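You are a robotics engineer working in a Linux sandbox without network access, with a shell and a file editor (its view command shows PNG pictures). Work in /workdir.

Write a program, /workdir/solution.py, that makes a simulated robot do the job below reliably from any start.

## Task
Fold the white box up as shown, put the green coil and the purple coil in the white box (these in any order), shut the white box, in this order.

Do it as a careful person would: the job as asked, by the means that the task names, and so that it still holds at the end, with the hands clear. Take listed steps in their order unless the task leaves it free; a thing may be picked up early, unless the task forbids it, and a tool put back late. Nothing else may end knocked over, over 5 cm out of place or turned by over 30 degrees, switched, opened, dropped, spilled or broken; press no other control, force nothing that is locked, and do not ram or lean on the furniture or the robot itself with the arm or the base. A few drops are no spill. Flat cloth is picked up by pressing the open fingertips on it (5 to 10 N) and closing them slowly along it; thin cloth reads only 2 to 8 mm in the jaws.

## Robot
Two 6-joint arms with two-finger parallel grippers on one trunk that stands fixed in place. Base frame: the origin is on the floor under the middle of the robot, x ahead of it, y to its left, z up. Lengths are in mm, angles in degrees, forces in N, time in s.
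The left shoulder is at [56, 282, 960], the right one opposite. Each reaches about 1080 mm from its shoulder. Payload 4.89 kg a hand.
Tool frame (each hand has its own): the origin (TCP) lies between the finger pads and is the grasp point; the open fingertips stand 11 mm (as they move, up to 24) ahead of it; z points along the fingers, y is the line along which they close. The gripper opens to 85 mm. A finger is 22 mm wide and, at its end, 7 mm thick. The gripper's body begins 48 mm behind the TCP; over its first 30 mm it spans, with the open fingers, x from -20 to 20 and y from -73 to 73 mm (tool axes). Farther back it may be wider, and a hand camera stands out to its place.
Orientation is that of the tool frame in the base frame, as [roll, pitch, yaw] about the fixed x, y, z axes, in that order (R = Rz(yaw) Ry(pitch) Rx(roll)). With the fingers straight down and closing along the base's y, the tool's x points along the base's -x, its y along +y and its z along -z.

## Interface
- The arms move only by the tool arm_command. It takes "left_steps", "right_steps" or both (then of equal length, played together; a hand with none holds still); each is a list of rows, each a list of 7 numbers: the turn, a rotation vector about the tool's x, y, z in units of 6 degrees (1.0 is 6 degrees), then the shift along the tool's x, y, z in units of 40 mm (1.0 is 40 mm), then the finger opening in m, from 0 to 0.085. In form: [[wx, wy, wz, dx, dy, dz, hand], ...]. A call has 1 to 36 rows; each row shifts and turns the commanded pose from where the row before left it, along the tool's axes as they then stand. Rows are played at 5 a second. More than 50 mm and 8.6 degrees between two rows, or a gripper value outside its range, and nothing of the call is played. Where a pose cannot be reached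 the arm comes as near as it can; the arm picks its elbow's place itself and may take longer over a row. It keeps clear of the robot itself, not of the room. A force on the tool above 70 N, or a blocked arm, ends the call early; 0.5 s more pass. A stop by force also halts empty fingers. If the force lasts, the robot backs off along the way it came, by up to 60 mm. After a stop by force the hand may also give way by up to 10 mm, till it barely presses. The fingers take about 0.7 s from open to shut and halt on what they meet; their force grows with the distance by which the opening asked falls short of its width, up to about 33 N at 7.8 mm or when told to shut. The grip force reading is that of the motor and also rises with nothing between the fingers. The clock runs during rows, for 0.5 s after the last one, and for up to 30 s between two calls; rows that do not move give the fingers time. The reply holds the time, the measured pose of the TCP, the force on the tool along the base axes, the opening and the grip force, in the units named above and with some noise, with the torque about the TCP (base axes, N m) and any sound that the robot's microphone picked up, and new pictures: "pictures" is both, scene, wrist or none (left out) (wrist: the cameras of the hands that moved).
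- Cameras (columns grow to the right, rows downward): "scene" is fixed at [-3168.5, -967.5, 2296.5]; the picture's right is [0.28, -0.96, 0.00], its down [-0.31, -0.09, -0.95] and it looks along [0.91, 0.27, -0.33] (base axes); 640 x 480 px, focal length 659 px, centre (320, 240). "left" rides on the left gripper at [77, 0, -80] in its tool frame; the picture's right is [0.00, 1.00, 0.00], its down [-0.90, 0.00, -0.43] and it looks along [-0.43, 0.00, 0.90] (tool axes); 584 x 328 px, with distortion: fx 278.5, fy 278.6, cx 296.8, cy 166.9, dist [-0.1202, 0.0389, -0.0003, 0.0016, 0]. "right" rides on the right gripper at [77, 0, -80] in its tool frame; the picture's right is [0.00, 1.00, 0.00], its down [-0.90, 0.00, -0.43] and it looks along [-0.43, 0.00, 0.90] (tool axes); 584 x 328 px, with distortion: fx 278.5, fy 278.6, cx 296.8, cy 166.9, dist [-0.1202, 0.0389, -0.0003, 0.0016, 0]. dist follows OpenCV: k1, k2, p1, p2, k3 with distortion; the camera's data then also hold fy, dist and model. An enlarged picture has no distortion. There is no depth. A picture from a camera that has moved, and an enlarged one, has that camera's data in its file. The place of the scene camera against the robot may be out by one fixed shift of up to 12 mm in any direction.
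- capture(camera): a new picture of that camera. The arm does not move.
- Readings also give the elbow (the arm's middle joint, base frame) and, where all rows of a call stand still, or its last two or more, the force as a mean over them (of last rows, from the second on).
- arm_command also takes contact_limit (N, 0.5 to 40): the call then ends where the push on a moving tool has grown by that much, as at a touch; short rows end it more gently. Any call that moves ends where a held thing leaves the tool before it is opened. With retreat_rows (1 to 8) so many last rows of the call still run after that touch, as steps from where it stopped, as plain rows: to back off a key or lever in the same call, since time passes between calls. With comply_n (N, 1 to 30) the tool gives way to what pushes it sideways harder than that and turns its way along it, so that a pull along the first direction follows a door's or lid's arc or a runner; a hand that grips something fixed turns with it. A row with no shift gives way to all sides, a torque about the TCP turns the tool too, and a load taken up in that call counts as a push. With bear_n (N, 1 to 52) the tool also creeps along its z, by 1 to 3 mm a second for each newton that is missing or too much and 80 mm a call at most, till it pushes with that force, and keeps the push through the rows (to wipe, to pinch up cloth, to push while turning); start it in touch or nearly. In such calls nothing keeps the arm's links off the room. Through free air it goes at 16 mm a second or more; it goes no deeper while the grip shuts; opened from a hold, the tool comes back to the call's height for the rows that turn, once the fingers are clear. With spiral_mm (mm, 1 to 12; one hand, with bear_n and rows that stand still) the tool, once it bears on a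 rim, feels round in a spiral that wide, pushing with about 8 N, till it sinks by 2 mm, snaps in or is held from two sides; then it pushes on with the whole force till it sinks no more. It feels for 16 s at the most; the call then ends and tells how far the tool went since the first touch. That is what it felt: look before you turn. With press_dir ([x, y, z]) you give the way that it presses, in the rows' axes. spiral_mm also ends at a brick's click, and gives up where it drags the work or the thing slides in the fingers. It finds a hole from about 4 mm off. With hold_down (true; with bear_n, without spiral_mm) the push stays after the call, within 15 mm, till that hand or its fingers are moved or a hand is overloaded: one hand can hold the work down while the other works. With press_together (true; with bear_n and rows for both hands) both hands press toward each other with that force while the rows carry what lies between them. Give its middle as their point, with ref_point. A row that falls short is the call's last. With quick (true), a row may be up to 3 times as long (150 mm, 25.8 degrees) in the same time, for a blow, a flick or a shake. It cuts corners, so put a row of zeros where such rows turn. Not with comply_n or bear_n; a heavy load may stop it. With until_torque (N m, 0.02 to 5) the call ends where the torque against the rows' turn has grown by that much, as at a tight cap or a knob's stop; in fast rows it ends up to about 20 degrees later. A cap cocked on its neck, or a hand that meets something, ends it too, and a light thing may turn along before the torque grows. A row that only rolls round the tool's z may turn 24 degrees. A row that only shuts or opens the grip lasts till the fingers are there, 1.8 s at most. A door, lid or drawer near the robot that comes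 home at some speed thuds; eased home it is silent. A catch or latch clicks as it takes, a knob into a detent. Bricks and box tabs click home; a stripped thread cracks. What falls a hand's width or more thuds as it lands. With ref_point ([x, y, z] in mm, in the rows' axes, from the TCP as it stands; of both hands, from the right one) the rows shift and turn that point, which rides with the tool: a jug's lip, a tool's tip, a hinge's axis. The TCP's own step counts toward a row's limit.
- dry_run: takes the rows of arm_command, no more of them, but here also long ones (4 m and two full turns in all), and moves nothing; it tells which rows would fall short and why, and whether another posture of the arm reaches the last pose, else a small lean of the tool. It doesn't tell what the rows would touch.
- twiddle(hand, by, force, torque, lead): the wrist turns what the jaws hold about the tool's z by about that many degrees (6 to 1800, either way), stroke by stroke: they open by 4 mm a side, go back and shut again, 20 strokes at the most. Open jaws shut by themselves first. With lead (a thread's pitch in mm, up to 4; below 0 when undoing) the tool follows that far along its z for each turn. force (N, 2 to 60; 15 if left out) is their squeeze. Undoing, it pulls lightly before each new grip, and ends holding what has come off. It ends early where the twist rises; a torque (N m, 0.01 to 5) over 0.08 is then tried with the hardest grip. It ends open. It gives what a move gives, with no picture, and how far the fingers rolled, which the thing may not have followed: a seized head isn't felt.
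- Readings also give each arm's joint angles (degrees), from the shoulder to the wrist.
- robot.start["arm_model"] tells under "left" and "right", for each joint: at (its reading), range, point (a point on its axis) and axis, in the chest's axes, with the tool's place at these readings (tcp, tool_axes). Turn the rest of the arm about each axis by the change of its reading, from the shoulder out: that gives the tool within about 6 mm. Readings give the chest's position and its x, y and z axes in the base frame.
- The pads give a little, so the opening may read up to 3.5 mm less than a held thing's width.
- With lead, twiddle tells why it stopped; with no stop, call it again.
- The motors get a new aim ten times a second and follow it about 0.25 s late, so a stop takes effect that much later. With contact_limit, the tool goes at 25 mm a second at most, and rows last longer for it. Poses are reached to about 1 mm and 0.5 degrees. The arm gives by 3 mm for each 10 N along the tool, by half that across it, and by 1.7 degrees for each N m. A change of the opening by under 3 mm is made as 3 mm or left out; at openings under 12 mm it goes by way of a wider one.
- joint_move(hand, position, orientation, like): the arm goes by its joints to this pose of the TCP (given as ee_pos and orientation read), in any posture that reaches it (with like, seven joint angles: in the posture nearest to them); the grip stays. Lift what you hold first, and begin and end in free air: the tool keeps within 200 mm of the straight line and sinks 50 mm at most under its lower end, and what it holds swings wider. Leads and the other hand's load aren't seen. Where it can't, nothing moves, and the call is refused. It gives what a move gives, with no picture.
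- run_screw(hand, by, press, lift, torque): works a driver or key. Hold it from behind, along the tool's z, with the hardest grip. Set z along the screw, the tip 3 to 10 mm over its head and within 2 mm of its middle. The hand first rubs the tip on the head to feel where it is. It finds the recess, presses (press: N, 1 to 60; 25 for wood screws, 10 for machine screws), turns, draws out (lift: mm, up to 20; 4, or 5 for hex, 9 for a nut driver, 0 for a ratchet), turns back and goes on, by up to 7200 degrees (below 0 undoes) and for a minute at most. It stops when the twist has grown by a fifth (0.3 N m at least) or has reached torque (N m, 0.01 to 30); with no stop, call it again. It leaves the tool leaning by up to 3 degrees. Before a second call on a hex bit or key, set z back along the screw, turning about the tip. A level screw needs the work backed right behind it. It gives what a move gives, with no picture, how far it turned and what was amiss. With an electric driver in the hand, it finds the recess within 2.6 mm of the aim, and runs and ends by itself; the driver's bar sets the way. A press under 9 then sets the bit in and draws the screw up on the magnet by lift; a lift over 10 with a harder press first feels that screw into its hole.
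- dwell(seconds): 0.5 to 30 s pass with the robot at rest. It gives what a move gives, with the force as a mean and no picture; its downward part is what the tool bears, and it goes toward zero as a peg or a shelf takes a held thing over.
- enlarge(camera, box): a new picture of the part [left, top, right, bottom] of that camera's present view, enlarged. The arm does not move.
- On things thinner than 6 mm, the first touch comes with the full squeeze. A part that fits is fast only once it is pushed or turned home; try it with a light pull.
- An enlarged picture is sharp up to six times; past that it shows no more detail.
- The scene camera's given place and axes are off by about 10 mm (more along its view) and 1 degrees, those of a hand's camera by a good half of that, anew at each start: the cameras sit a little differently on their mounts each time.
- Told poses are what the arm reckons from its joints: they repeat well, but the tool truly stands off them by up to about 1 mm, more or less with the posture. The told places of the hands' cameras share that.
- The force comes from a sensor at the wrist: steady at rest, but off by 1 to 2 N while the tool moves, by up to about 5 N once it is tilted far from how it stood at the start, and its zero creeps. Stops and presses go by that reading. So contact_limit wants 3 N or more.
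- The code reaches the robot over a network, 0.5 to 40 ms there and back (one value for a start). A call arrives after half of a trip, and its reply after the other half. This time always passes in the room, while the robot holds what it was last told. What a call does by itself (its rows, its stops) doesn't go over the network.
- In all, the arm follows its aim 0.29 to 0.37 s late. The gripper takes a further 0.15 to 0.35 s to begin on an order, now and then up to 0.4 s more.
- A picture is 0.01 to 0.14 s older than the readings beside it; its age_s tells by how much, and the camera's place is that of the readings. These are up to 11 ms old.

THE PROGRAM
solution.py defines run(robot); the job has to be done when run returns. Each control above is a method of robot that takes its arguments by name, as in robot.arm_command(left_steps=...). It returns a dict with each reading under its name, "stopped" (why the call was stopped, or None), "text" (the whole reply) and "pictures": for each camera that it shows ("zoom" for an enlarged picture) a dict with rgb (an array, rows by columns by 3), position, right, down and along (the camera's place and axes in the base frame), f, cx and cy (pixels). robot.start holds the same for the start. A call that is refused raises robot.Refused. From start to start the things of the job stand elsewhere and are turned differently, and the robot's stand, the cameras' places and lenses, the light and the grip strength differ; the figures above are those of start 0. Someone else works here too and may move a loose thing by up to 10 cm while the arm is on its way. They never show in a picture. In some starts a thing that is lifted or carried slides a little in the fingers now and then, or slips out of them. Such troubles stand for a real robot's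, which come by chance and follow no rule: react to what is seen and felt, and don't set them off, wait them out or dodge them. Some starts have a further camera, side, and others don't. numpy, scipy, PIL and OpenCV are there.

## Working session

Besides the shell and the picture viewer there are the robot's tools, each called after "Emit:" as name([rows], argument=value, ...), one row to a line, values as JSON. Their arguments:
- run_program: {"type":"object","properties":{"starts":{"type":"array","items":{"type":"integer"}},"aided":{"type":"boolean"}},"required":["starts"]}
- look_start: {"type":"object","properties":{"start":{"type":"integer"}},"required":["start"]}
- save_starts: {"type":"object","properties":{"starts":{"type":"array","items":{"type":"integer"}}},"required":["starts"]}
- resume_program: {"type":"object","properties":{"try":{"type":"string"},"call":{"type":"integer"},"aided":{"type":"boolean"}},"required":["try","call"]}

Start 0 reads:
time: 0.0
left_ee_pos: [543.5, 273.4, 1004.1]
left_orientation: [-180.0, 0.0, 179.9]
left_wrist_force: [0.0, 0.0, 0.0]
left_ft_torque: [0.0, 0.0, 0.0]
left_opening: 85.2
left_grip_force: 0.1
left_joint angles: [1.5, 2.7, 0.0, 107.9, 110.7, 90.0, 1.4]
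left_elbow: [80.2, 411.9, 1385.0]
right_ee_pos: [544.6, -133.9, 997.6]
right_orientation: [180.0, 0.2, 179.9]
right_wrist_force: [0.0, 0.0, 0.0]
right_ft_torque: [0.0, 0.0, 0.0]
right_opening: 85.2
right_grip_force: 0.1
right_joint angles: [16.8, 10.7, 0.0, 99.9, 110.8, 90.1, 16.9]
right_elbow: [134.1, -389.9, 1378.1]
chest position: [-0.0, 0.1, 960.0]
chest axes: [[1.0, -0.0002, 0.0], [0.0002, 1.0, 0.0], [0.0, 0.0, 1.0]]
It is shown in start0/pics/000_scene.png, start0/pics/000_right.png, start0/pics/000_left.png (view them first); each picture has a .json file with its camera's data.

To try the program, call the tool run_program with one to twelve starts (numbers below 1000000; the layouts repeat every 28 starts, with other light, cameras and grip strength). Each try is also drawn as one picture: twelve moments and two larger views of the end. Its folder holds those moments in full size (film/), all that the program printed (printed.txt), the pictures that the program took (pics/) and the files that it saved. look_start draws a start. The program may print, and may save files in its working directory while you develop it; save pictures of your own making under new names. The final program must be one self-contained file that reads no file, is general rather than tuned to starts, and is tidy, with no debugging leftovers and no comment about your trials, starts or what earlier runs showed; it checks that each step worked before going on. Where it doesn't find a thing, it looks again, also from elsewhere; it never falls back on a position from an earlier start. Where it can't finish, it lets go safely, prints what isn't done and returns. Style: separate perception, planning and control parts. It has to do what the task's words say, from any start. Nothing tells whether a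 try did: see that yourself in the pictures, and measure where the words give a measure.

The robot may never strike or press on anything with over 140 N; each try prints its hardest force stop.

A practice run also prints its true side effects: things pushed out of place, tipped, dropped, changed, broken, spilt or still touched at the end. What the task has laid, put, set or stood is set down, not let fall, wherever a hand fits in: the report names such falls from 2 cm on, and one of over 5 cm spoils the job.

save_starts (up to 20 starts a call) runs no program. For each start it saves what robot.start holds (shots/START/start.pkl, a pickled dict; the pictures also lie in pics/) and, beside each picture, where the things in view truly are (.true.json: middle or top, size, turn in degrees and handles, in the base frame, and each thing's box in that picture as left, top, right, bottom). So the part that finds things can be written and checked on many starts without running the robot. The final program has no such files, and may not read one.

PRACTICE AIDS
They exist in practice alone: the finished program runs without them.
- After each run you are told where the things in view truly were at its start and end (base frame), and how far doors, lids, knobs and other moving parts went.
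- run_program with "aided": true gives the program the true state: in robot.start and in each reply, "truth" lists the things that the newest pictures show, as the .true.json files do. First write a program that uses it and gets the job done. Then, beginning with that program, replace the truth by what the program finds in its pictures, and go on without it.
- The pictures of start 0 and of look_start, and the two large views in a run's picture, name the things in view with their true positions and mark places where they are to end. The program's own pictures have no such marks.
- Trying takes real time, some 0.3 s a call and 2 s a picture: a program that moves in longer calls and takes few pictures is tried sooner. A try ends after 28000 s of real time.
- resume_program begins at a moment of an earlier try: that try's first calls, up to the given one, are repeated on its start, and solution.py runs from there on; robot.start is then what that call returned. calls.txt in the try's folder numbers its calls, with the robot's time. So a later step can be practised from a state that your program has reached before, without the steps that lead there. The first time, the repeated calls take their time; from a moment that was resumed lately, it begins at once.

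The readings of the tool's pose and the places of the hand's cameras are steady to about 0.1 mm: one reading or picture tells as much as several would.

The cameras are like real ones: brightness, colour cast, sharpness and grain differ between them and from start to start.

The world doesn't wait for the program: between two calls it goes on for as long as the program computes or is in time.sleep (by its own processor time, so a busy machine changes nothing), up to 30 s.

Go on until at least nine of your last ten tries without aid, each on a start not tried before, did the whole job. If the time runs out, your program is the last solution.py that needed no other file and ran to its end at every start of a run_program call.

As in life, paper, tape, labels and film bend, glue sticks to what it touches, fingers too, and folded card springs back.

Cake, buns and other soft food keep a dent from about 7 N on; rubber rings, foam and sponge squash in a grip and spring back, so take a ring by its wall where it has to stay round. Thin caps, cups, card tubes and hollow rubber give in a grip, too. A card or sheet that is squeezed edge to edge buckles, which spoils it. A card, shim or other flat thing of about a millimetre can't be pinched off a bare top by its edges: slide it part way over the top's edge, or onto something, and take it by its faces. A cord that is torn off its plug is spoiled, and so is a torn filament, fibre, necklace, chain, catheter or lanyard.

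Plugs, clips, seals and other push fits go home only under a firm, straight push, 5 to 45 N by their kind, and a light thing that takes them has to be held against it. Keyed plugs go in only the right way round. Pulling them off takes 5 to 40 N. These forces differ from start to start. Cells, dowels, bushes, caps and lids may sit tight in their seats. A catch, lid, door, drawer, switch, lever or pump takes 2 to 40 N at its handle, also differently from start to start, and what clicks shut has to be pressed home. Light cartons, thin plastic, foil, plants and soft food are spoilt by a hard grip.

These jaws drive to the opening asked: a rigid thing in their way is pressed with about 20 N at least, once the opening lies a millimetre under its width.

```bash
cd /workdir; ls -laR . | head -50; for f in start0/pics/*.json; do echo $f; cat $f; echo; done; nproc; free -g; python3 -c "import cv2, scipy, numpy; print(cv2.__version__, scipy.__version__, numpy.__version__)"
```

```text
.:
total 16
drwxr-xr-x  4 agent agent 4096 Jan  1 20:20 .
drwxr-xr-x 22 root  root  4096 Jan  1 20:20 ..
drwxr-xr-x  2 agent agent 4096 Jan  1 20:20 pics
drwxr-xr-x  3 agent agent 4096 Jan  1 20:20 start0

./pics:
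total 8
drwxr-xr-x 2 agent agent 4096 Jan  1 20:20 .
drwxr-xr-x 4 agent agent 4096 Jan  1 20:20 ..

./start0:
total 12
drwxr-xr-x 3 agent agent 4096 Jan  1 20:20 .
drwxr-xr-x 4 agent agent 4096 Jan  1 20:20 ..
drwxr-xr-x 2 agent agent 4096 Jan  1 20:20 pics

./start0/pics:
total 1008
drwxr-xr-x 2 agent agent   4096 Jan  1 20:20 .
drwxr-xr-x 3 agent agent   4096 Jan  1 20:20 ..
-rw-r--r-- 1 agent agent    272 Jan  1  1970 000_left.json
-rw-r--r-- 1 agent agent 290743 Jan  1  1970 000_left.png
-rw-r--r-- 1 agent agent    275 Jan  1  1970 000_right.json
-rw-r--r-- 1 agent agent 281858 Jan  1  1970 000_right.png
-rw-r--r-- 1 agent agent    198 Jan  1  1970 000_scene.json
-rw-r--r-- 1 agent agent 434917 Jan  1  1970 000_scene.png
start0/pics/000_left.json
{"position": [467.5, 273.1, 1084.4], "right": [0.0021, 1.0, 0.0009], "down": [0.9031, -0.0023, 0.4294], "along": [0.4294, -0.0001, -0.9031], "f": 278.5, "cx": 296.8, "cy": 166.9, "fy": 278.6, "dist": [-0.1202, 0.0389, -0.0003, 0.0016, 0], "model": "radial", "age_s": 0.05}
start0/pics/000_right.json
{"position": [466.8, -133.0, 1077.2], "right": [0.0016, 1.0, -0.0005], "down": [0.9017, -0.0012, 0.4325], "along": [0.4325, -0.0013, -0.9017], "f": 278.5, "cx": 296.8, "cy": 166.9, "fy": 278.6, "dist": [-0.1202, 0.0389, -0.0003, 0.0016, 0], "model": "radial", "age_s": 0.034}
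start0/pics/000_scene.json
{"position": [-3168.5, -967.5, 2296.5], "right": [0.2828, -0.9592, 0.0], "down": [-0.3117, -0.0919, -0.9457], "along": [0.9071, 0.2674, -0.325], "f": 659.4, "cx": 320.0, "cy": 240.0, "age_s": 0.024}
2
               total        used        free      shared  buff/cache   available
Mem:               3           0           3           0           0           3
Swap:              0           0           0
4.12.0 1.16.1 2.3.5
```

View /workdir/start0/pics/000_scene.png

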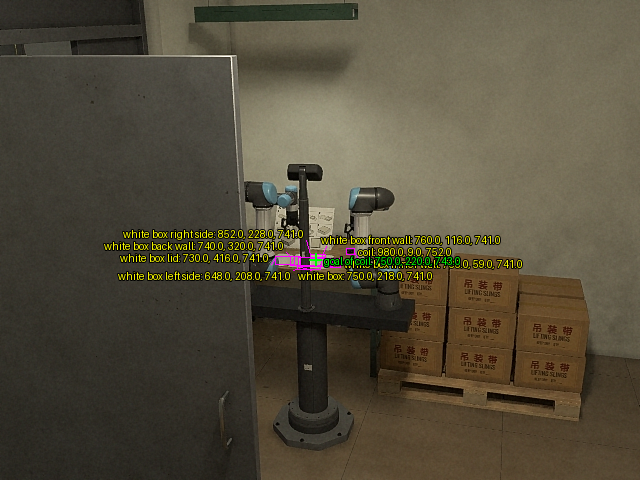

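View /workdir/start0/pics/000_right.png

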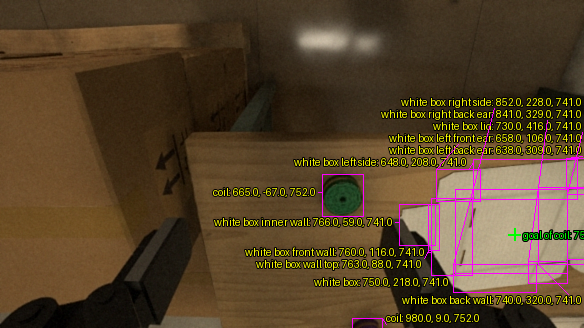

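View /workdir/start0/pics/000_left.png

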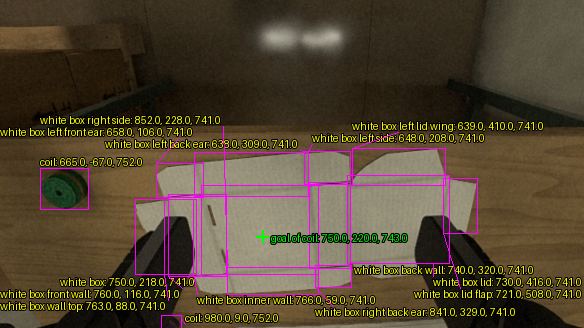

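Emit:
save_starts(starts=[0,1,2,3,4,5,6,7,8,9,10,11,12,13,14,15,16,17,18,19])

```text
shots/0: start.pkl, pics/000_scene.true.json, pics/000_right.true.json, pics/000_left.true.json
shots/1: start.pkl, pics/000_scene.true.json, pics/000_right.true.json, pics/000_left.true.json
shots/2: start.pkl, pics/000_scene.true.json, pics/000_right.true.json, pics/000_left.true.json
shots/3: start.pkl, pics/000_scene.true.json, pics/000_right.true.json, pics/000_left.true.json, pics/000_side.true.json
shots/4: start.pkl, pics/000_scene.true.json, pics/000_right.true.json, pics/000_left.true.json, pics/000_side.true.json
shots/5: start.pkl, pics/000_scene.true.json, pics/000_right.true.json, pics/000_left.true.json, pics/000_side.true.json
shots/6: start.pkl, pics/000_scene.true.json, pics/000_right.true.json, pics/000_left.true.json
shots/7: start.pkl, pics/000_scene.true.json, pics/000_right.true.json, pics/000_left.true.json
shots/8: start.pkl, pics/000_scene.true.json, pics/000_right.true.json, pics/000_left.true.json, pics/000_side.true.json
shots/9: start.pkl, pics/000_scene.true.json, pics/000_right.true.json, pics/000_left.true.json
shots/10: start.pkl, pics/000_scene.true.json, pics/000_right.true.json, pics/000_left.true.json
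shots/11: start.pkl, pics/000_scene.true.json, pics/000_right.true.json, pics/000_left.true.json
shots/12: start.pkl, pics/000_scene.true.json, pics/000_right.true.json, pics/000_left.true.json
shots/13: start.pkl, pics/000_scene.true.json, pics/000_right.true.json, pics/000_left.true.json
shots/14: start.pkl, pics/000_scene.true.json, pics/000_right.true.json, pics/000_left.true.json
shots/15: start.pkl, pics/000_scene.true.json, pics/000_right.true.json, pics/000_left.true.json
shots/16: start.pkl, pics/000_scene.true.json, pics/000_right.true.json, pics/000_left.true.json
shots/17: start.pkl, pics/000_scene.true.json, pics/000_right.true.json, pics/000_left.true.json, pics/000_side.true.json
shots/18: start.pkl, pics/000_scene.true.json, pics/000_right.true.json, pics/000_left.true.json
shots/19: start.pkl, pics/000_scene.true.json, pics/000_right.true.json, pics/000_left.true.json, pics/000_side.true.json
```

Emit:
save_starts(starts=[20,21,22,23,24,25,26,27])

```text
shots/20: start.pkl, pics/000_scene.true.json, pics/000_right.true.json, pics/000_left.true.json
shots/21: start.pkl, pics/000_scene.true.json, pics/000_right.true.json, pics/000_left.true.json, pics/000_side.true.json
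shots/22: start.pkl, pics/000_scene.true.json, pics/000_right.true.json, pics/000_left.true.json
shots/23: start.pkl, pics/000_scene.true.json, pics/000_right.true.json, pics/000_left.true.json
shots/24: start.pkl, pics/000_scene.true.json, pics/000_right.true.json, pics/000_left.true.json
shots/25: start.pkl, pics/000_scene.true.json, pics/000_right.true.json, pics/000_left.true.json, pics/000_side.true.json
shots/26: start.pkl, pics/000_scene.true.json, pics/000_right.true.json, pics/000_left.true.json, pics/000_side.true.json
shots/27: start.pkl, pics/000_scene.true.json, pics/000_right.true.json, pics/000_left.true.json
```

```bash
cd /workdir; ls -R shots/0 shots/3; for f in shots/0/pics/*.true.json; do echo $f; cat $f; echo; done; python3 -c "
import pickle
d=pickle.load(open('shots/0/start.pkl','rb'))
for k,v in d.items():
    if k=='pictures':
        for c,p in v.items(): print(c,{a:(b if a!='rgb' else b.shape) for a,b in p.items()})
    else: print(k,v)
"
```

```text
shots/0:
pics
start.pkl

shots/0/pics:
000_left.json
000_left.png
000_left.true.json
000_right.json
000_right.png
000_right.true.json
000_scene.json
000_scene.png
000_scene.true.json

shots/3:
pics
start.pkl

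shots/3/pics:
000_left.json
000_left.png
000_left.true.json
000_right.json
000_right.png
000_right.true.json
000_scene.json
000_scene.png
000_scene.true.json
000_side.json
000_side.png
000_side.true.json
shots/0/pics/000_left.true.json
{"time_s": 0.0, "things": [{"name": "white box", "centre": [750.0, 218.0, 741.0], "size": [153.0, 153.0, 3.0], "yaw": 6.0, "tilt": 0, "foot_top_z": [740.0, 743.0], "box": [201, 185, 318, 274]}, {"name": "coil", "centre": [665.0, -67.0, 752.0], "size": [55.0, 55.0, 25.0], "yaw": 129.0, "tilt": 0, "foot_top_z": [740.0, 765.0], "box": [40, 168, 88, 209]}, {"name": "white box inside", "top": [750.0, 220.0, 743.0], "size": [126.0, 116.0], "yaw": 6.0}, {"name": "coil", "centre": [980.0, 9.0, 752.0], "size": [55.0, 55.0, 25.0], "yaw": -8.0, "tilt": 0, "foot_top_z": [740.0, 765.0], "box": [161, 315, 181, 340]}, {"name": "white box left back ear", "centre": [638.0, 309.0, 741.0], "handles": [[646.0, 332.0, 741.0]], "moves": "turns", "axis": [1.0, 0.1, 0.0], "pivot": [640.0, 281.0, 741.0], "now": 0.0, "shut_open": [90.0, 0.0], "box": [304, 151, 350, 184]}, {"name": "white box left side", "centre": [648.0, 208.0, 741.0], "moves": "turns", "axis": [-0.1, 1.0, 0.0], "pivot": [674.0, 211.0, 741.0], "now": -0.0, "shut_open": [90.0, 0.0], "box": [194, 152, 308, 196]}, {"name": "white box left lid wing", "centre": [639.0, 410.0, 741.0], "handles": [[622.0, 421.0, 741.0]], "moves": "turns", "axis": [-0.1, 1.0, 0.0], "pivot": [659.0, 409.0, 741.0], "now": 0.0, "shut_open": [90.0, 0.0], "box": [352, 148, 445, 185]}, {"name": "white box back wall", "centre": [740.0, 320.0, 741.0], "moves": "turns", "axis": [1.0, 0.1, 0.0], "pivot": [742.0, 294.0, 741.0], "now": -0.0, "shut_open": [90.0, 0.0], "box": [309, 182, 350, 268]}, {"name": "white box left front ear", "centre":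 [658.0, 106.0, 741.0], "handles": [[671.0, 84.0, 741.0]], "moves": "turns", "axis": [-1.0, -0.1, 0.0], "pivot": [655.0, 135.0, 741.0], "now": -0.0, "shut_open": [90.0, 0.0], "box": [156, 163, 203, 197]}, {"name": "white box lid", "centre": [730.0, 416.0, 741.0], "moves": "turns", "axis": [1.0, 0.1, 0.0], "pivot": [737.0, 345.0, 741.0], "now": 0.0, "shut_open": [90.0, 0.0], "box": [347, 175, 449, 263]}, {"name": "white box front wall", "centre": [760.0, 116.0, 741.0], "moves": "turns", "axis": [-1.0, -0.1, 0.0], "pivot": [757.0, 142.0, 741.0], "now": -0.0, "shut_open": [90.0, 0.0], "box": [168, 194, 226, 276]}, {"name": "white box inner wall", "centre": [766.0, 59.0, 741.0], "handles": [[767.0, 42.0, 741.0]], "moves": "turns", "axis": [-1.0, -0.1, 0.0], "pivot": [763.0, 84.0, 741.0], "now": 0.0, "shut_open": [90.0, 0.0], "box": [135, 199, 193, 274]}, {"name": "white box wall top", "centre": [763.0, 88.0, 741.0], "moves": "turns", "axis": [-1.0, -0.1, 0.0], "pivot": [762.0, 91.0, 741.0], "now": -0.0, "shut_open": [90.0, 0.0], "box": [164, 199, 196, 274]}, {"name": "white box lid flap", "centre": [721.0, 508.0, 741.0], "handles": [[720.0, 522.0, 741.0]], "moves": "turns", "axis": [1.0, 0.1, 0.0], "pivot": [723.0, 487.0, 741.0], "now": 0.0, "shut_open": [90.0, 0.0], "box": [443, 178, 477, 233]}, {"name": "white box right back ear", "centre": [841.0, 329.0, 741.0], "handles": [[835.0, 351.0, 741.0]], "moves": "turns", "axis": [1.0, 0.1, 0.0], "pivot": [845.0, 301.0, 741.0], "now": 0.0, "shut_open": [90.0, 0.0], "box": [315, 265, 351, 287]}, {"name": "white box right side", "centre": [852.0, 228.0, 741.0], "moves": "turns", "axis": [0.1, -1.0, 0.0], "pivot": [826.0, 226.0, 741.0], "now": -0.0, "shut_open": [90.0, 0.0], "box": [227, 267, 318, 294]}]}
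shots/0/pics/000_right.true.json
{"time_s": 0.0, "things": [{"name": "white box", "centre": [750.0, 218.0, 741.0], "size": [153.0, 153.0, 3.0], "yaw": 6.0, "tilt": 0, "foot_top_z": [740.0, 743.0], "box": [455, 189, 567, 273]}, {"name": "coil", "centre": [665.0, -67.0, 752.0], "size": [55.0, 55.0, 25.0], "yaw": 129.0, "tilt": 0, "foot_top_z": [740.0, 765.0], "box": [322, 174, 363, 216]}, {"name": "white box inside", "top": [750.0, 220.0, 743.0], "size": [126.0, 116.0], "yaw": 6.0}, {"name": "coil", "centre": [980.0, 9.0, 752.0], "size": [55.0, 55.0, 25.0], "yaw": -8.0, "tilt": 0, "foot_top_z": [740.0, 765.0], "box": [352, 318, 382, 343]}, {"name": "white box left back ear", "centre": [638.0, 309.0, 741.0], "handles": [[646.0, 332.0, 741.0]], "moves": "turns", "axis": [1.0, 0.1, 0.0], "pivot": [640.0, 281.0, 741.0], "now": 0.0, "shut_open": [90.0, 0.0], "box": [566, 158, 598, 188]}, {"name": "white box left side", "centre": [648.0, 208.0, 741.0], "moves": "turns", "axis": [-0.1, 1.0, 0.0], "pivot": [674.0, 211.0, 741.0], "now": -0.0, "shut_open": [90.0, 0.0], "box": [473, 159, 577, 199]}, {"name": "white box left lid wing", "centre": [639.0, 410.0, 741.0], "handles": [[622.0, 421.0, 741.0]], "moves": "turns", "axis": [-0.1, 1.0, 0.0], "pivot": [659.0, 409.0, 741.0], "now": 0.0, "shut_open": [90.0, 0.0]}, {"name": "white box back wall", "centre": [740.0, 320.0, 741.0], "moves": "turns", "axis": [1.0, 0.1, 0.0], "pivot": [742.0, 294.0, 741.0], "now": -0.0, "shut_open": [90.0, 0.0], "box": [538, 187, 598, 264]}, {"name": "white box left front ear", "centre": [658.0, 106.0, 741.0], "handles": [[671.0, 84.0, 741.0]], "moves": "turns", "axis": [-1.0, -0.1, 0.0], "pivot": [655.0, 135.0, 741.0], "now": -0.0, "shut_open": [90.0, 0.0], "box": [436, 169, 480, 201]}, {"name": "white box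 lid", "centre": [730.0, 416.0, 741.0], "moves": "turns", "axis": [1.0, 0.1, 0.0], "pivot": [737.0, 345.0, 741.0], "now": 0.0, "shut_open": [90.0, 0.0], "box": [567, 194, 598, 259]}, {"name": "white box front wall", "centre": [760.0, 116.0, 741.0], "moves": "turns", "axis": [-1.0, -0.1, 0.0], "pivot": [757.0, 142.0, 741.0], "now": -0.0, "shut_open": [90.0, 0.0], "box": [431, 198, 472, 275]}, {"name": "white box inner wall", "centre": [766.0, 59.0, 741.0], "handles": [[767.0, 42.0, 741.0]], "moves": "turns", "axis": [-1.0, -0.1, 0.0], "pivot": [763.0, 84.0, 741.0], "now": 0.0, "shut_open": [90.0, 0.0], "box": [399, 204, 435, 245]}, {"name": "white box wall top", "centre": [763.0, 88.0, 741.0], "moves": "turns", "axis": [-1.0, -0.1, 0.0], "pivot": [762.0, 91.0, 741.0], "now": -0.0, "shut_open": [90.0, 0.0], "box": [428, 204, 439, 250]}, {"name": "white box lid flap", "centre": [721.0, 508.0, 741.0], "handles": [[720.0, 522.0, 741.0]], "moves": "turns", "axis": [1.0, 0.1, 0.0], "pivot": [723.0, 487.0, 741.0], "now": 0.0, "shut_open": [90.0, 0.0]}, {"name": "white box right back ear", "centre": [841.0, 329.0, 741.0], "handles": [[835.0, 351.0, 741.0]], "moves": "turns", "axis": [1.0, 0.1, 0.0], "pivot": [845.0, 301.0, 741.0], "now": 0.0, "shut_open": [90.0, 0.0], "box": [528, 261, 567, 283]}, {"name": "white box right side", "centre": [852.0, 228.0, 741.0], "moves": "turns", "axis": [0.1, -1.0, 0.0], "pivot": [826.0, 226.0, 741.0], "now": -0.0, "shut_open": [90.0, 0.0], "box": [453, 264, 536, 292]}]}
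shots/0/pics/000_scene.true.json
{"time_s": 0.0, "things": [{"name": "white box", "centre": [750.0, 218.0, 741.0], "size": [153.0, 153.0, 3.0], "yaw": 6.0, "tilt": 0, "foot_top_z": [740.0, 743.0], "box": [298, 257, 324, 266]}, {"name": "coil", "centre": [665.0, -67.0, 752.0], "size": [55.0, 55.0, 25.0], "yaw": 129.0, "tilt": 0, "foot_top_z": [740.0, 765.0]}, {"name": "white box inside", "top": [750.0, 220.0, 743.0], "size": [126.0, 116.0], "yaw": 6.0}, {"name": "coil", "centre": [980.0, 9.0, 752.0], "size": [55.0, 55.0, 25.0], "yaw": -8.0, "tilt": 0, "foot_top_z": [740.0, 765.0], "box": [346, 248, 354, 254]}, {"name": "white box left back ear", "centre": [638.0, 309.0, 741.0], "handles": [[646.0, 332.0, 741.0]], "moves": "turns", "axis": [1.0, 0.1, 0.0], "pivot": [640.0, 281.0, 741.0], "now": 0.0, "shut_open": [90.0, 0.0]}, {"name": "white box left side", "centre": [648.0, 208.0, 741.0], "moves": "turns", "axis": [-0.1, 1.0, 0.0], "pivot": [674.0, 211.0, 741.0], "now": -0.0, "shut_open": [90.0, 0.0], "box": [297, 265, 320, 269]}, {"name": "white box left lid wing", "centre": [639.0, 410.0, 741.0], "handles": [[622.0, 421.0, 741.0]], "moves": "turns", "axis": [-0.1, 1.0, 0.0], "pivot": [659.0, 409.0, 741.0], "now": 0.0, "shut_open": [90.0, 0.0]}, {"name": "white box back wall", "centre": [740.0, 320.0, 741.0], "moves": "turns", "axis": [1.0, 0.1, 0.0], "pivot": [742.0, 294.0, 741.0], "now": -0.0, "shut_open": [90.0, 0.0], "box": [290, 256, 300, 265]}, {"name": "white box left front ear", "centre": [658.0, 106.0, 741.0], "handles": [[671.0, 84.0, 741.0]], "moves": "turns", "axis": [-1.0, -0.1, 0.0], "pivot": [655.0, 135.0, 741.0], "now": -0.0, "shut_open": [90.0, 0.0]}, {"name": "white box lid", "centre": [730.0, 416.0, 741.0], "moves": "turns", "axis": [1.0, 0.1, 0.0], "pivot":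 [737.0, 345.0, 741.0], "now": 0.0, "shut_open": [90.0, 0.0], "box": [275, 256, 294, 264]}, {"name": "white box front wall", "centre": [760.0, 116.0, 741.0], "moves": "turns", "axis": [-1.0, -0.1, 0.0], "pivot": [757.0, 142.0, 741.0], "now": -0.0, "shut_open": [90.0, 0.0], "box": [321, 258, 332, 266]}, {"name": "white box inner wall", "centre": [766.0, 59.0, 741.0], "handles": [[767.0, 42.0, 741.0]], "moves": "turns", "axis": [-1.0, -0.1, 0.0], "pivot": [763.0, 84.0, 741.0], "now": 0.0, "shut_open": [90.0, 0.0], "box": [330, 258, 340, 267]}, {"name": "white box wall top", "centre": [763.0, 88.0, 741.0], "moves": "turns", "axis": [-1.0, -0.1, 0.0], "pivot": [762.0, 91.0, 741.0], "now": -0.0, "shut_open": [90.0, 0.0]}, {"name": "white box lid flap", "centre": [721.0, 508.0, 741.0], "handles": [[720.0, 522.0, 741.0]], "moves": "turns", "axis": [1.0, 0.1, 0.0], "pivot": [723.0, 487.0, 741.0], "now": 0.0, "shut_open": [90.0, 0.0]}, {"name": "white box right back ear", "centre": [841.0, 329.0, 741.0], "handles": [[835.0, 351.0, 741.0]], "moves": "turns", "axis": [1.0, 0.1, 0.0], "pivot": [845.0, 301.0, 741.0], "now": 0.0, "shut_open": [90.0, 0.0]}, {"name": "white box right side", "centre": [852.0, 228.0, 741.0], "moves": "turns", "axis": [0.1, -1.0, 0.0], "pivot": [826.0, 226.0, 741.0], "now": -0.0, "shut_open": [90.0, 0.0], "box": [310, 254, 325, 258]}]}
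stopped None
text time: 0.0
left_ee_pos: [543.5, 273.4, 1004.1]
left_orientation: [-180.0, 0.0, 179.9]
left_wrist_force: [0.0, 0.0, 0.0]
left_ft_torque: [0.0, 0.0, 0.0]
left_opening: 85.2
left_grip_force: 0.1
left_joint angles: [1.5, 2.7, 0.0, 107.9, 110.7, 90.0, 1.4]
left_elbow: [80.2, 411.9, 1385.0]
right_ee_pos: [544.6, -133.9, 997.6]
right_orientation: [180.0, 0.2, 179.9]
right_wrist_force: [0.0, 0.0, 0.0]
right_ft_torque: [0.0, 0.0, 0.0]
right_opening: 85.2
right_grip_force: 0.1
right_joint angles: [16.8, 10.7, 0.0, 99.9, 110.8, 90.1, 16.9]
right_elbow: [134.1, -389.9, 1378.1]
chest position: [-0.0, 0.1, 960.0]
chest axes: [[1.0, -0.0002, 0.0], [0.0002, 1.0, 0.0], [0.0, 0.0, 1.0]]
time 0.0
left_ee_pos [543.5, 273.4, 1004.1]
left_orientation [-180.0, 0.0, 179.9]
left_wrist_force [0.0, 0.0, 0.0]
left_ft_torque [0.0, 0.0, 0.0]
left_opening 85.2
left_grip_force 0.1
left_joint angles [1.5, 2.7, 0.0, 107.9, 110.7, 90.0, 1.4]
left_elbow [80.2, 411.9, 1385.0]
right_ee_pos [544.6, -133.9, 997.6]
right_orientation [180.0, 0.2, 179.9]
right_wrist_force [0.0, 0.0, 0.0]
right_ft_torque [0.0, 0.0, 0.0]
right_opening 85.2
right_grip_force 0.1
right_joint angles [16.8, 10.7, 0.0, 99.9, 110.8, 90.1, 16.9]
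right_elbow [134.1, -389.9, 1378.1]
chest position [-0.0, 0.1, 960.0]
chest axes [[1.0, -0.0002, 0.0], [0.0002, 1.0, 0.0], [0.0, 0.0, 1.0]]
scene {'position': array([-3168.5,  -967.5,  2296.5]), 'right': array([ 0.2828, -0.9592,  0.    ]), 'down': array([-0.3117, -0.0919, -0.9457]), 'along': array([ 0.9071,  0.2674, -0.325 ]), 'f': 659.4, 'cx': 320.0, 'cy': 240.0, 'age_s': 0.024, 'rgb': (480, 640, 3)}
right {'position': array([ 466.8, -133. , 1077.2]), 'right': array([ 1.6e-03,  1.0e+00, -5.0e-04]), 'down': array([ 0.9017, -0.0012,  0.4325]), 'along': array([ 0.4325, -0.0013, -0.9017]), 'f': 278.5, 'cx': 296.8, 'cy': 166.9, 'fy': 278.6, 'dist': array([-0.1202,  0.0389, -0.0003,  0.0016,  0.    ]), 'model': 'radial', 'age_s': 0.034, 'rgb': (328, 584, 3)}
left {'position': array([ 467.5,  273.1, 1084.4]), 'right': array([2.1e-03, 1.0e+00, 9.0e-04]), 'down': array([ 0.9031, -0.0023,  0.4294]), 'along': array([ 4.294e-01, -1.000e-04, -9.031e-01]), 'f': 278.5, 'cx': 296.8, 'cy': 166.9, 'fy': 278.6, 'dist': array([-0.1202,  0.0389, -0.0003,  0.0016,  0.    ]), 'model': 'radial', 'age_s': 0.05, 'rgb': (328, 584, 3)}
arm_model {'left': {'at': [1.48, 2.74, 0.0, 107.94, 110.7, 90.02, 1.41], 'range': [[-170.0, 170.0], [-95.0, 112.0], [0.0, 0.0], [2.0, 164.0], [-66.0, 273.0], [-170.0, 170.0], [-175.0, 175.0]], 'point': [[60.0, 420.0, 0.0], [56.4, 282.0, 0.0], [56.4, 282.0, 0.0], [80.2, 412.5, 424.5], [446.8, 403.0, 286.1], [443.5, 276.0, 286.1], [543.5, 273.5, 186.1]], 'axis': [[0.0, 0.0, -1.0], [0.0259, 0.9997, 0.0], [0.0, 0.0, 0.0], [0.0259, 0.9997, 0.0], [-0.0259, -0.9997, 0.0], [0.9997, -0.0259, 0.0004], [-0.0004, -0.0004, 1.0]], 'slides': [False, False, False, False, False, False, False], 'tcp': [543.6, 273.5, 44.1], 'tool_axes': [[-1.0, 0.0013, -0.0004], [0.0013, 1.0, 0.0004],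 [0.0004, 0.0004, -1.0]]}, 'right': {'at': [16.83, 10.73, 0.0, 99.92, 110.85, 90.1, 16.89], 'range': [[-170.0, 170.0], [-95.0, 112.0], [0.0, 0.0], [2.0, 164.0], [-66.0, 273.0], [-170.0, 170.0], [-175.0, 175.0]], 'point': [[60.0, -420.0, 0.0], [20.0, -287.9, 0.0], [20.0, -287.9, 0.0], [133.7, -390.4, 417.6], [484.8, -284.2, 279.3], [448.0, -162.6, 279.3], [544.1, -133.7, 179.7]], 'axis': [[0.0, 0.0, 1.0], [-0.2896, 0.9571, 0.0], [0.0, 0.0, 0.0], [-0.2896, 0.9571, 0.0], [0.2896, -0.9571, 0.0], [-0.9571, -0.2896, -0.0034], [0.0038, -0.0006, -1.0]], 'slides': [False, False, False, False, False, False, False], 'tcp': [544.6, -133.8, 37.6], 'tool_axes': [[-1.0, 0.0009, -0.0038], [0.0009, 1.0, -0.0006], [0.0038, -0.0006, -1.0]]}}
```

```bash
cd /workdir; cat > sheet.py <<'E'
import sys, cv2, numpy as np
def sheet(files, out, cols=3, scale=1.0, labels=None):
    ims=[cv2.imread(f) for f in files]
    h=max(i.shape[0] for i in ims); w=max(i.shape[1] for i in ims)
    rows=(len(ims)+cols-1)//cols
    S=np.zeros((rows*h,cols*w,3),np.uint8)
    for k,i in enumerate(ims):
        r,c=divmod(k,cols)
        S[r*h:r*h+i.shape[0],c*w:c*w+i.shape[1]]=i
        cv2.putText(S,labels[k] if labels else files[k][-40:],(c*w+3,r*h+14),0,0.5,(0,255,255),1)
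    if scale!=1: S=cv2.resize(S,None,fx=scale,fy=scale,interpolation=cv2.INTER_AREA if scale<1 else cv2.INTER_CUBIC)
    cv2.imwrite(out,S)
if __name__=='__main__':
    sheet(sys.argv[4:],sys.argv[1],int(sys.argv[2]),float(sys.argv[3]))
E
python3 - <<'E'
import json,glob,pickle
for s in range(28):
    th={}
    coils=[]
    for f in glob.glob(f'/workdir/shots/{s}/pics/*.true.json'):
        for t in json.load(open(f))['things']:
            if t['name']=='coil':
                if t['centre'] not in [c[0] for c in coils]: coils.append((t['centre'],t['size']))
            else: th[t['name']]=t
    d=pickle.load(open(f'/workdir/shots/{s}/start.pkl','rb'))
    b=th.get('white box',{})
    print(s,b.get('centre'),b.get('size'),b.get('yaw'),th.get('white box inside',{}).get('size'),coils,len(th),d['left_ee_pos'],d['right_ee_pos'],d['chest position'], [n for n in th if not n.startswith('white box')])
E
python3 sheet.py pics/a.png 3 1 $(for s in 0 1 2 3 4 5 6 7 8 9 10 11; do echo shots/$s/pics/000_left.png; done); python3 sheet.py pics/b.png 3 1 $(for s in 0 1 2 3 4 5 6 7 8 ; do echo shots/$s/pics/000_scene.png; done)
```

```text
0 [750.0, 218.0, 741.0] [153.0, 153.0, 3.0] 6.0 [126.0, 116.0] [([665.0, -67.0, 752.0], [55.0, 55.0, 25.0]), ([980.0, 9.0, 752.0], [55.0, 55.0, 25.0])] 14 [543.5, 273.4, 1004.1] [544.6, -133.9, 997.6] [-0.0, 0.1, 960.0] []
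1 [746.0, 245.0, 741.0] [153.0, 153.0, 3.0] -179.0 [126.0, 116.0] [([734.0, -219.0, 752.0], [55.0, 55.0, 25.0]), ([919.0, -205.0, 752.0], [55.0, 55.0, 25.0])] 13 [520.2, 208.9, 1045.9] [409.1, -586.9, 1064.2] [-0.0, 0.2, 960.0] ['carton']
2 [804.0, 107.0, 741.0] [153.0, 153.0, 3.0] -2.0 [126.0, 116.0] [([717.0, -217.0, 752.0], [55.0, 55.0, 25.0]), ([910.0, -164.0, 752.0], [55.0, 55.0, 25.0])] 13 [586.9, 298.1, 1009.2] [528.2, -187.8, 1057.4] [-0.1, -0.1, 960.2] []
3 [788.0, 172.0, 741.0] [153.0, 153.0, 3.0] -16.0 [126.0, 116.0] [([804.0, -159.0, 752.0], [55.0, 55.0, 25.0]), ([905.0, -150.0, 752.0], [55.0, 55.0, 25.0])] 14 [697.7, 275.4, 989.7] [618.1, -201.0, 1057.7] [-0.0, 0.0, 959.8] []
4 [803.0, 148.0, 741.0] [153.0, 153.0, 3.0] 27.0 [126.0, 116.0] [([741.0, -87.0, 752.0], [55.0, 55.0, 25.0]), ([945.0, -108.0, 752.0], [55.0, 55.0, 25.0])] 14 [651.6, 346.0, 1031.8] [567.9, -189.7, 984.8] [-0.2, -0.0, 959.9] []
5 [800.0, 186.0, 741.0] [153.0, 153.0, 3.0] -12.0 [126.0, 116.0] [([769.0, -176.0, 752.0], [55.0, 55.0, 25.0]), ([962.0, -113.0, 752.0], [55.0, 55.0, 25.0])] 14 [679.6, 373.6, 1064.0] [606.2, -230.5, 1015.0] [-0.0, 0.0, 960.0] []
6 [815.0, 204.0, 741.0] [153.0, 153.0, 3.0] 9.0 [126.0, 116.0] [([1010.0, -76.0, 752.0], [55.0, 55.0, 25.0]), ([904.0, -69.0, 752.0], [55.0, 55.0, 25.0])] 12 [536.9, 343.6, 989.9] [638.2, -257.5, 1010.0] [0.0, -0.1, 960.1] ['carton']
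7 [802.0, 69.0, 741.0] [153.0, 153.0, 3.0] -2.0 [126.0, 116.0] [([795.0, -234.0, 752.0], [55.0, 55.0, 25.0]), ([1017.0, -202.0, 752.0], [55.0, 55.0, 25.0])] 12 [525.1, 195.9, 1006.1] [653.6, -324.1, 1075.3] [0.1, -0.2, 960.0] []
8 [793.0, 111.0, 741.0] [153.0, 153.0, 3.0] 9.0 [126.0, 116.0] [([853.0, -156.0, 752.0], [55.0, 55.0, 25.0]), ([1040.0, -104.0, 752.0], [55.0, 55.0, 25.0])] 9 [533.3, 271.2, 1067.8] [533.0, -265.0, 1048.3] [-0.1, 0.0, 960.0] []
9 [882.0, 268.0, 741.0] [153.0, 153.0, 3.0] -2.0 [126.0, 116.0] [([853.0, -15.0, 752.0], [55.0, 55.0, 25.0]), ([747.0, 49.0, 752.0], [55.0, 55.0, 25.0])] 9 [562.3, 353.2, 996.7] [543.5, -137.9, 1017.9] [-0.1, -0.0, 960.0] []
10 [776.0, 121.0, 741.0] [153.0, 153.0, 3.0] 8.0 [126.0, 116.0] [([670.0, -72.0, 752.0], [55.0, 55.0, 25.0]), ([912.0, -88.0, 752.0], [55.0, 55.0, 25.0])] 10 [506.5, 240.1, 1068.0] [527.4, -188.5, 1065.1] [0.0, -0.0, 959.9] []
11 [758.0, 161.0, 741.0] [153.0, 153.0, 3.0] 5.0 [126.0, 116.0] [([995.0, 103.0, 752.0], [55.0, 55.0, 25.0]), ([717.0, -140.0, 752.0], [55.0, 55.0, 25.0])] 14 [575.5, 267.9, 1020.8] [591.1, -245.2, 1026.7] [0.0, -0.1, 960.1] ['carton']
12 [825.0, 111.0, 741.0] [153.0, 153.0, 3.0] -14.0 [126.0, 116.0] [([928.0, -156.0, 752.0], [55.0, 55.0, 25.0]), ([1050.0, -70.0, 752.0], [55.0, 55.0, 25.0])] 14 [618.7, 210.6, 971.9] [615.5, -201.2, 1038.3] [0.0, 0.0, 960.1] []
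13 [742.0, 197.0, 741.0] [153.0, 153.0, 3.0] -1.0 [126.0, 116.0] [([775.0, -110.0, 752.0], [55.0, 55.0, 25.0]), ([878.0, -178.0, 752.0], [55.0, 55.0, 25.0])] 14 [647.6, 250.7, 1066.2] [581.0, -273.3, 1044.9] [0.1, -0.0, 960.0] []
14 [821.0, 162.0, 741.0] [153.0, 153.0, 3.0] 26.0 [126.0, 116.0] [([782.0, -102.0, 752.0], [55.0, 55.0, 25.0]), ([906.0, -122.0, 752.0], [55.0, 55.0, 25.0])] 14 [680.0, 283.0, 1010.2] [673.0, -309.9, 1046.7] [0.1, -0.1, 959.9] []
15 [754.0, 201.0, 741.0] [153.0, 153.0, 3.0] -7.0 [126.0, 116.0] [([686.0, -129.0, 752.0], [55.0, 55.0, 25.0]), ([785.0, -89.0, 752.0], [55.0, 55.0, 25.0])] 14 [627.3, 280.6, 1035.8] [600.2, -214.7, 1068.1] [-0.1, 0.0, 959.9] []
16 [772.0, 167.0, 741.0] [153.0, 153.0, 3.0] -5.0 [126.0, 116.0] [([799.0, -90.0, 752.0], [55.0, 55.0, 25.0]), ([994.0, -107.0, 752.0], [55.0, 55.0, 25.0])] 13 [602.1, 358.0, 1074.0] [659.7, -266.1, 1043.8] [0.1, -0.1, 960.0] []
17 [860.0, 315.0, 741.0] [153.0, 153.0, 3.0] 5.0 [126.0, 116.0] [([934.0, 74.0, 752.0], [55.0, 55.0, 25.0]), ([823.0, 16.0, 752.0], [55.0, 55.0, 25.0])] 8 [541.9, 323.1, 1022.0] [558.0, -53.9, 1014.6] [0.1, 0.1, 960.2] []
18 [845.0, 276.0, 741.0] [153.0, 153.0, 3.0] 28.0 [126.0, 116.0] [([868.0, -11.0, 752.0], [55.0, 55.0, 25.0]), ([730.0, -121.0, 752.0], [55.0, 55.0, 25.0])] 12 [536.6, 314.5, 981.8] [529.9, -183.1, 1078.6] [0.1, -0.0, 960.0] []
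19 [773.0, 176.0, 741.0] [153.0, 153.0, 3.0] 0.0 [126.0, 116.0] [([805.0, -236.0, 752.0], [55.0, 55.0, 25.0]), ([972.0, -4.0, 752.0], [55.0, 55.0, 25.0])] 14 [642.9, 291.9, 994.2] [676.8, -286.7, 988.2] [-0.2, -0.0, 959.9] []
20 [849.0, 181.0, 741.0] [153.0, 153.0, 3.0] -15.0 [126.0, 116.0] [([1034.0, -155.0, 752.0], [55.0, 55.0, 25.0]), ([742.0, -194.0, 752.0], [55.0, 55.0, 25.0])] 14 [629.8, 327.9, 974.0] [648.8, -185.4, 1009.6] [-0.1, -0.0, 959.9] []
21 [761.0, 147.0, 741.0] [153.0, 153.0, 3.0] 1.0 [126.0, 116.0] [([916.0, -33.0, 752.0], [55.0, 55.0, 25.0]), ([790.0, -116.0, 752.0], [55.0, 55.0, 25.0])] 14 [588.4, 310.5, 1028.2] [531.2, -177.7, 1079.7] [-0.2, -0.0, 959.9] []
22 [864.0, 292.0, 741.0] [153.0, 153.0, 3.0] 2.0 [126.0, 116.0] [([666.0, -72.0, 752.0], [55.0, 55.0, 25.0]), ([907.0, -153.0, 752.0], [55.0, 55.0, 25.0])] 11 [591.4, 274.8, 1050.0] [418.3, -575.1, 1116.8] [-0.0, -0.1, 960.1] ['carton']
23 [812.0, 223.0, 741.0] [153.0, 153.0, 3.0] 20.0 [126.0, 116.0] [([855.0, -144.0, 752.0], [55.0, 55.0, 25.0]), ([754.0, -56.0, 752.0], [55.0, 55.0, 25.0])] 14 [703.1, 372.3, 993.0] [407.0, -576.3, 1093.0] [0.2, 0.0, 959.9] []
24 [731.0, 244.0, 741.0] [153.0, 153.0, 3.0] 34.0 [126.0, 116.0] [([949.0, -1.0, 752.0], [55.0, 55.0, 25.0]), ([841.0, 31.0, 752.0], [55.0, 55.0, 25.0])] 14 [707.7, 378.0, 1017.4] [619.9, -154.6, 1029.5] [-0.0, 0.1, 959.9] []
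25 [831.0, 209.0, 741.0] [153.0, 153.0, 3.0] 42.0 [126.0, 116.0] [([707.0, 47.0, 752.0], [55.0, 55.0, 25.0]), ([817.0, -114.0, 752.0], [55.0, 55.0, 25.0])] 12 [584.5, 283.1, 1033.7] [407.8, -577.8, 1117.4] [-0.0, 0.0, 959.8] []
26 [755.0, 78.0, 741.0] [153.0, 153.0, 3.0] -18.0 [126.0, 116.0] [([736.0, -208.0, 752.0], [55.0, 55.0, 25.0]), ([990.0, 28.0, 752.0], [55.0, 55.0, 25.0])] 14 [631.1, 343.8, 1014.9] [568.5, -292.6, 1018.6] [0.0, 0.1, 960.1] []
27 [820.0, 146.0, 741.0] [153.0, 153.0, 3.0] -4.0 [126.0, 116.0] [([653.0, 23.0, 752.0], [55.0, 55.0, 25.0]), ([681.0, -73.0, 752.0], [55.0, 55.0, 25.0])] 13 [594.2, 244.9, 1039.5] [526.2, -193.9, 1072.1] [0.0, 0.0, 960.0] []
```

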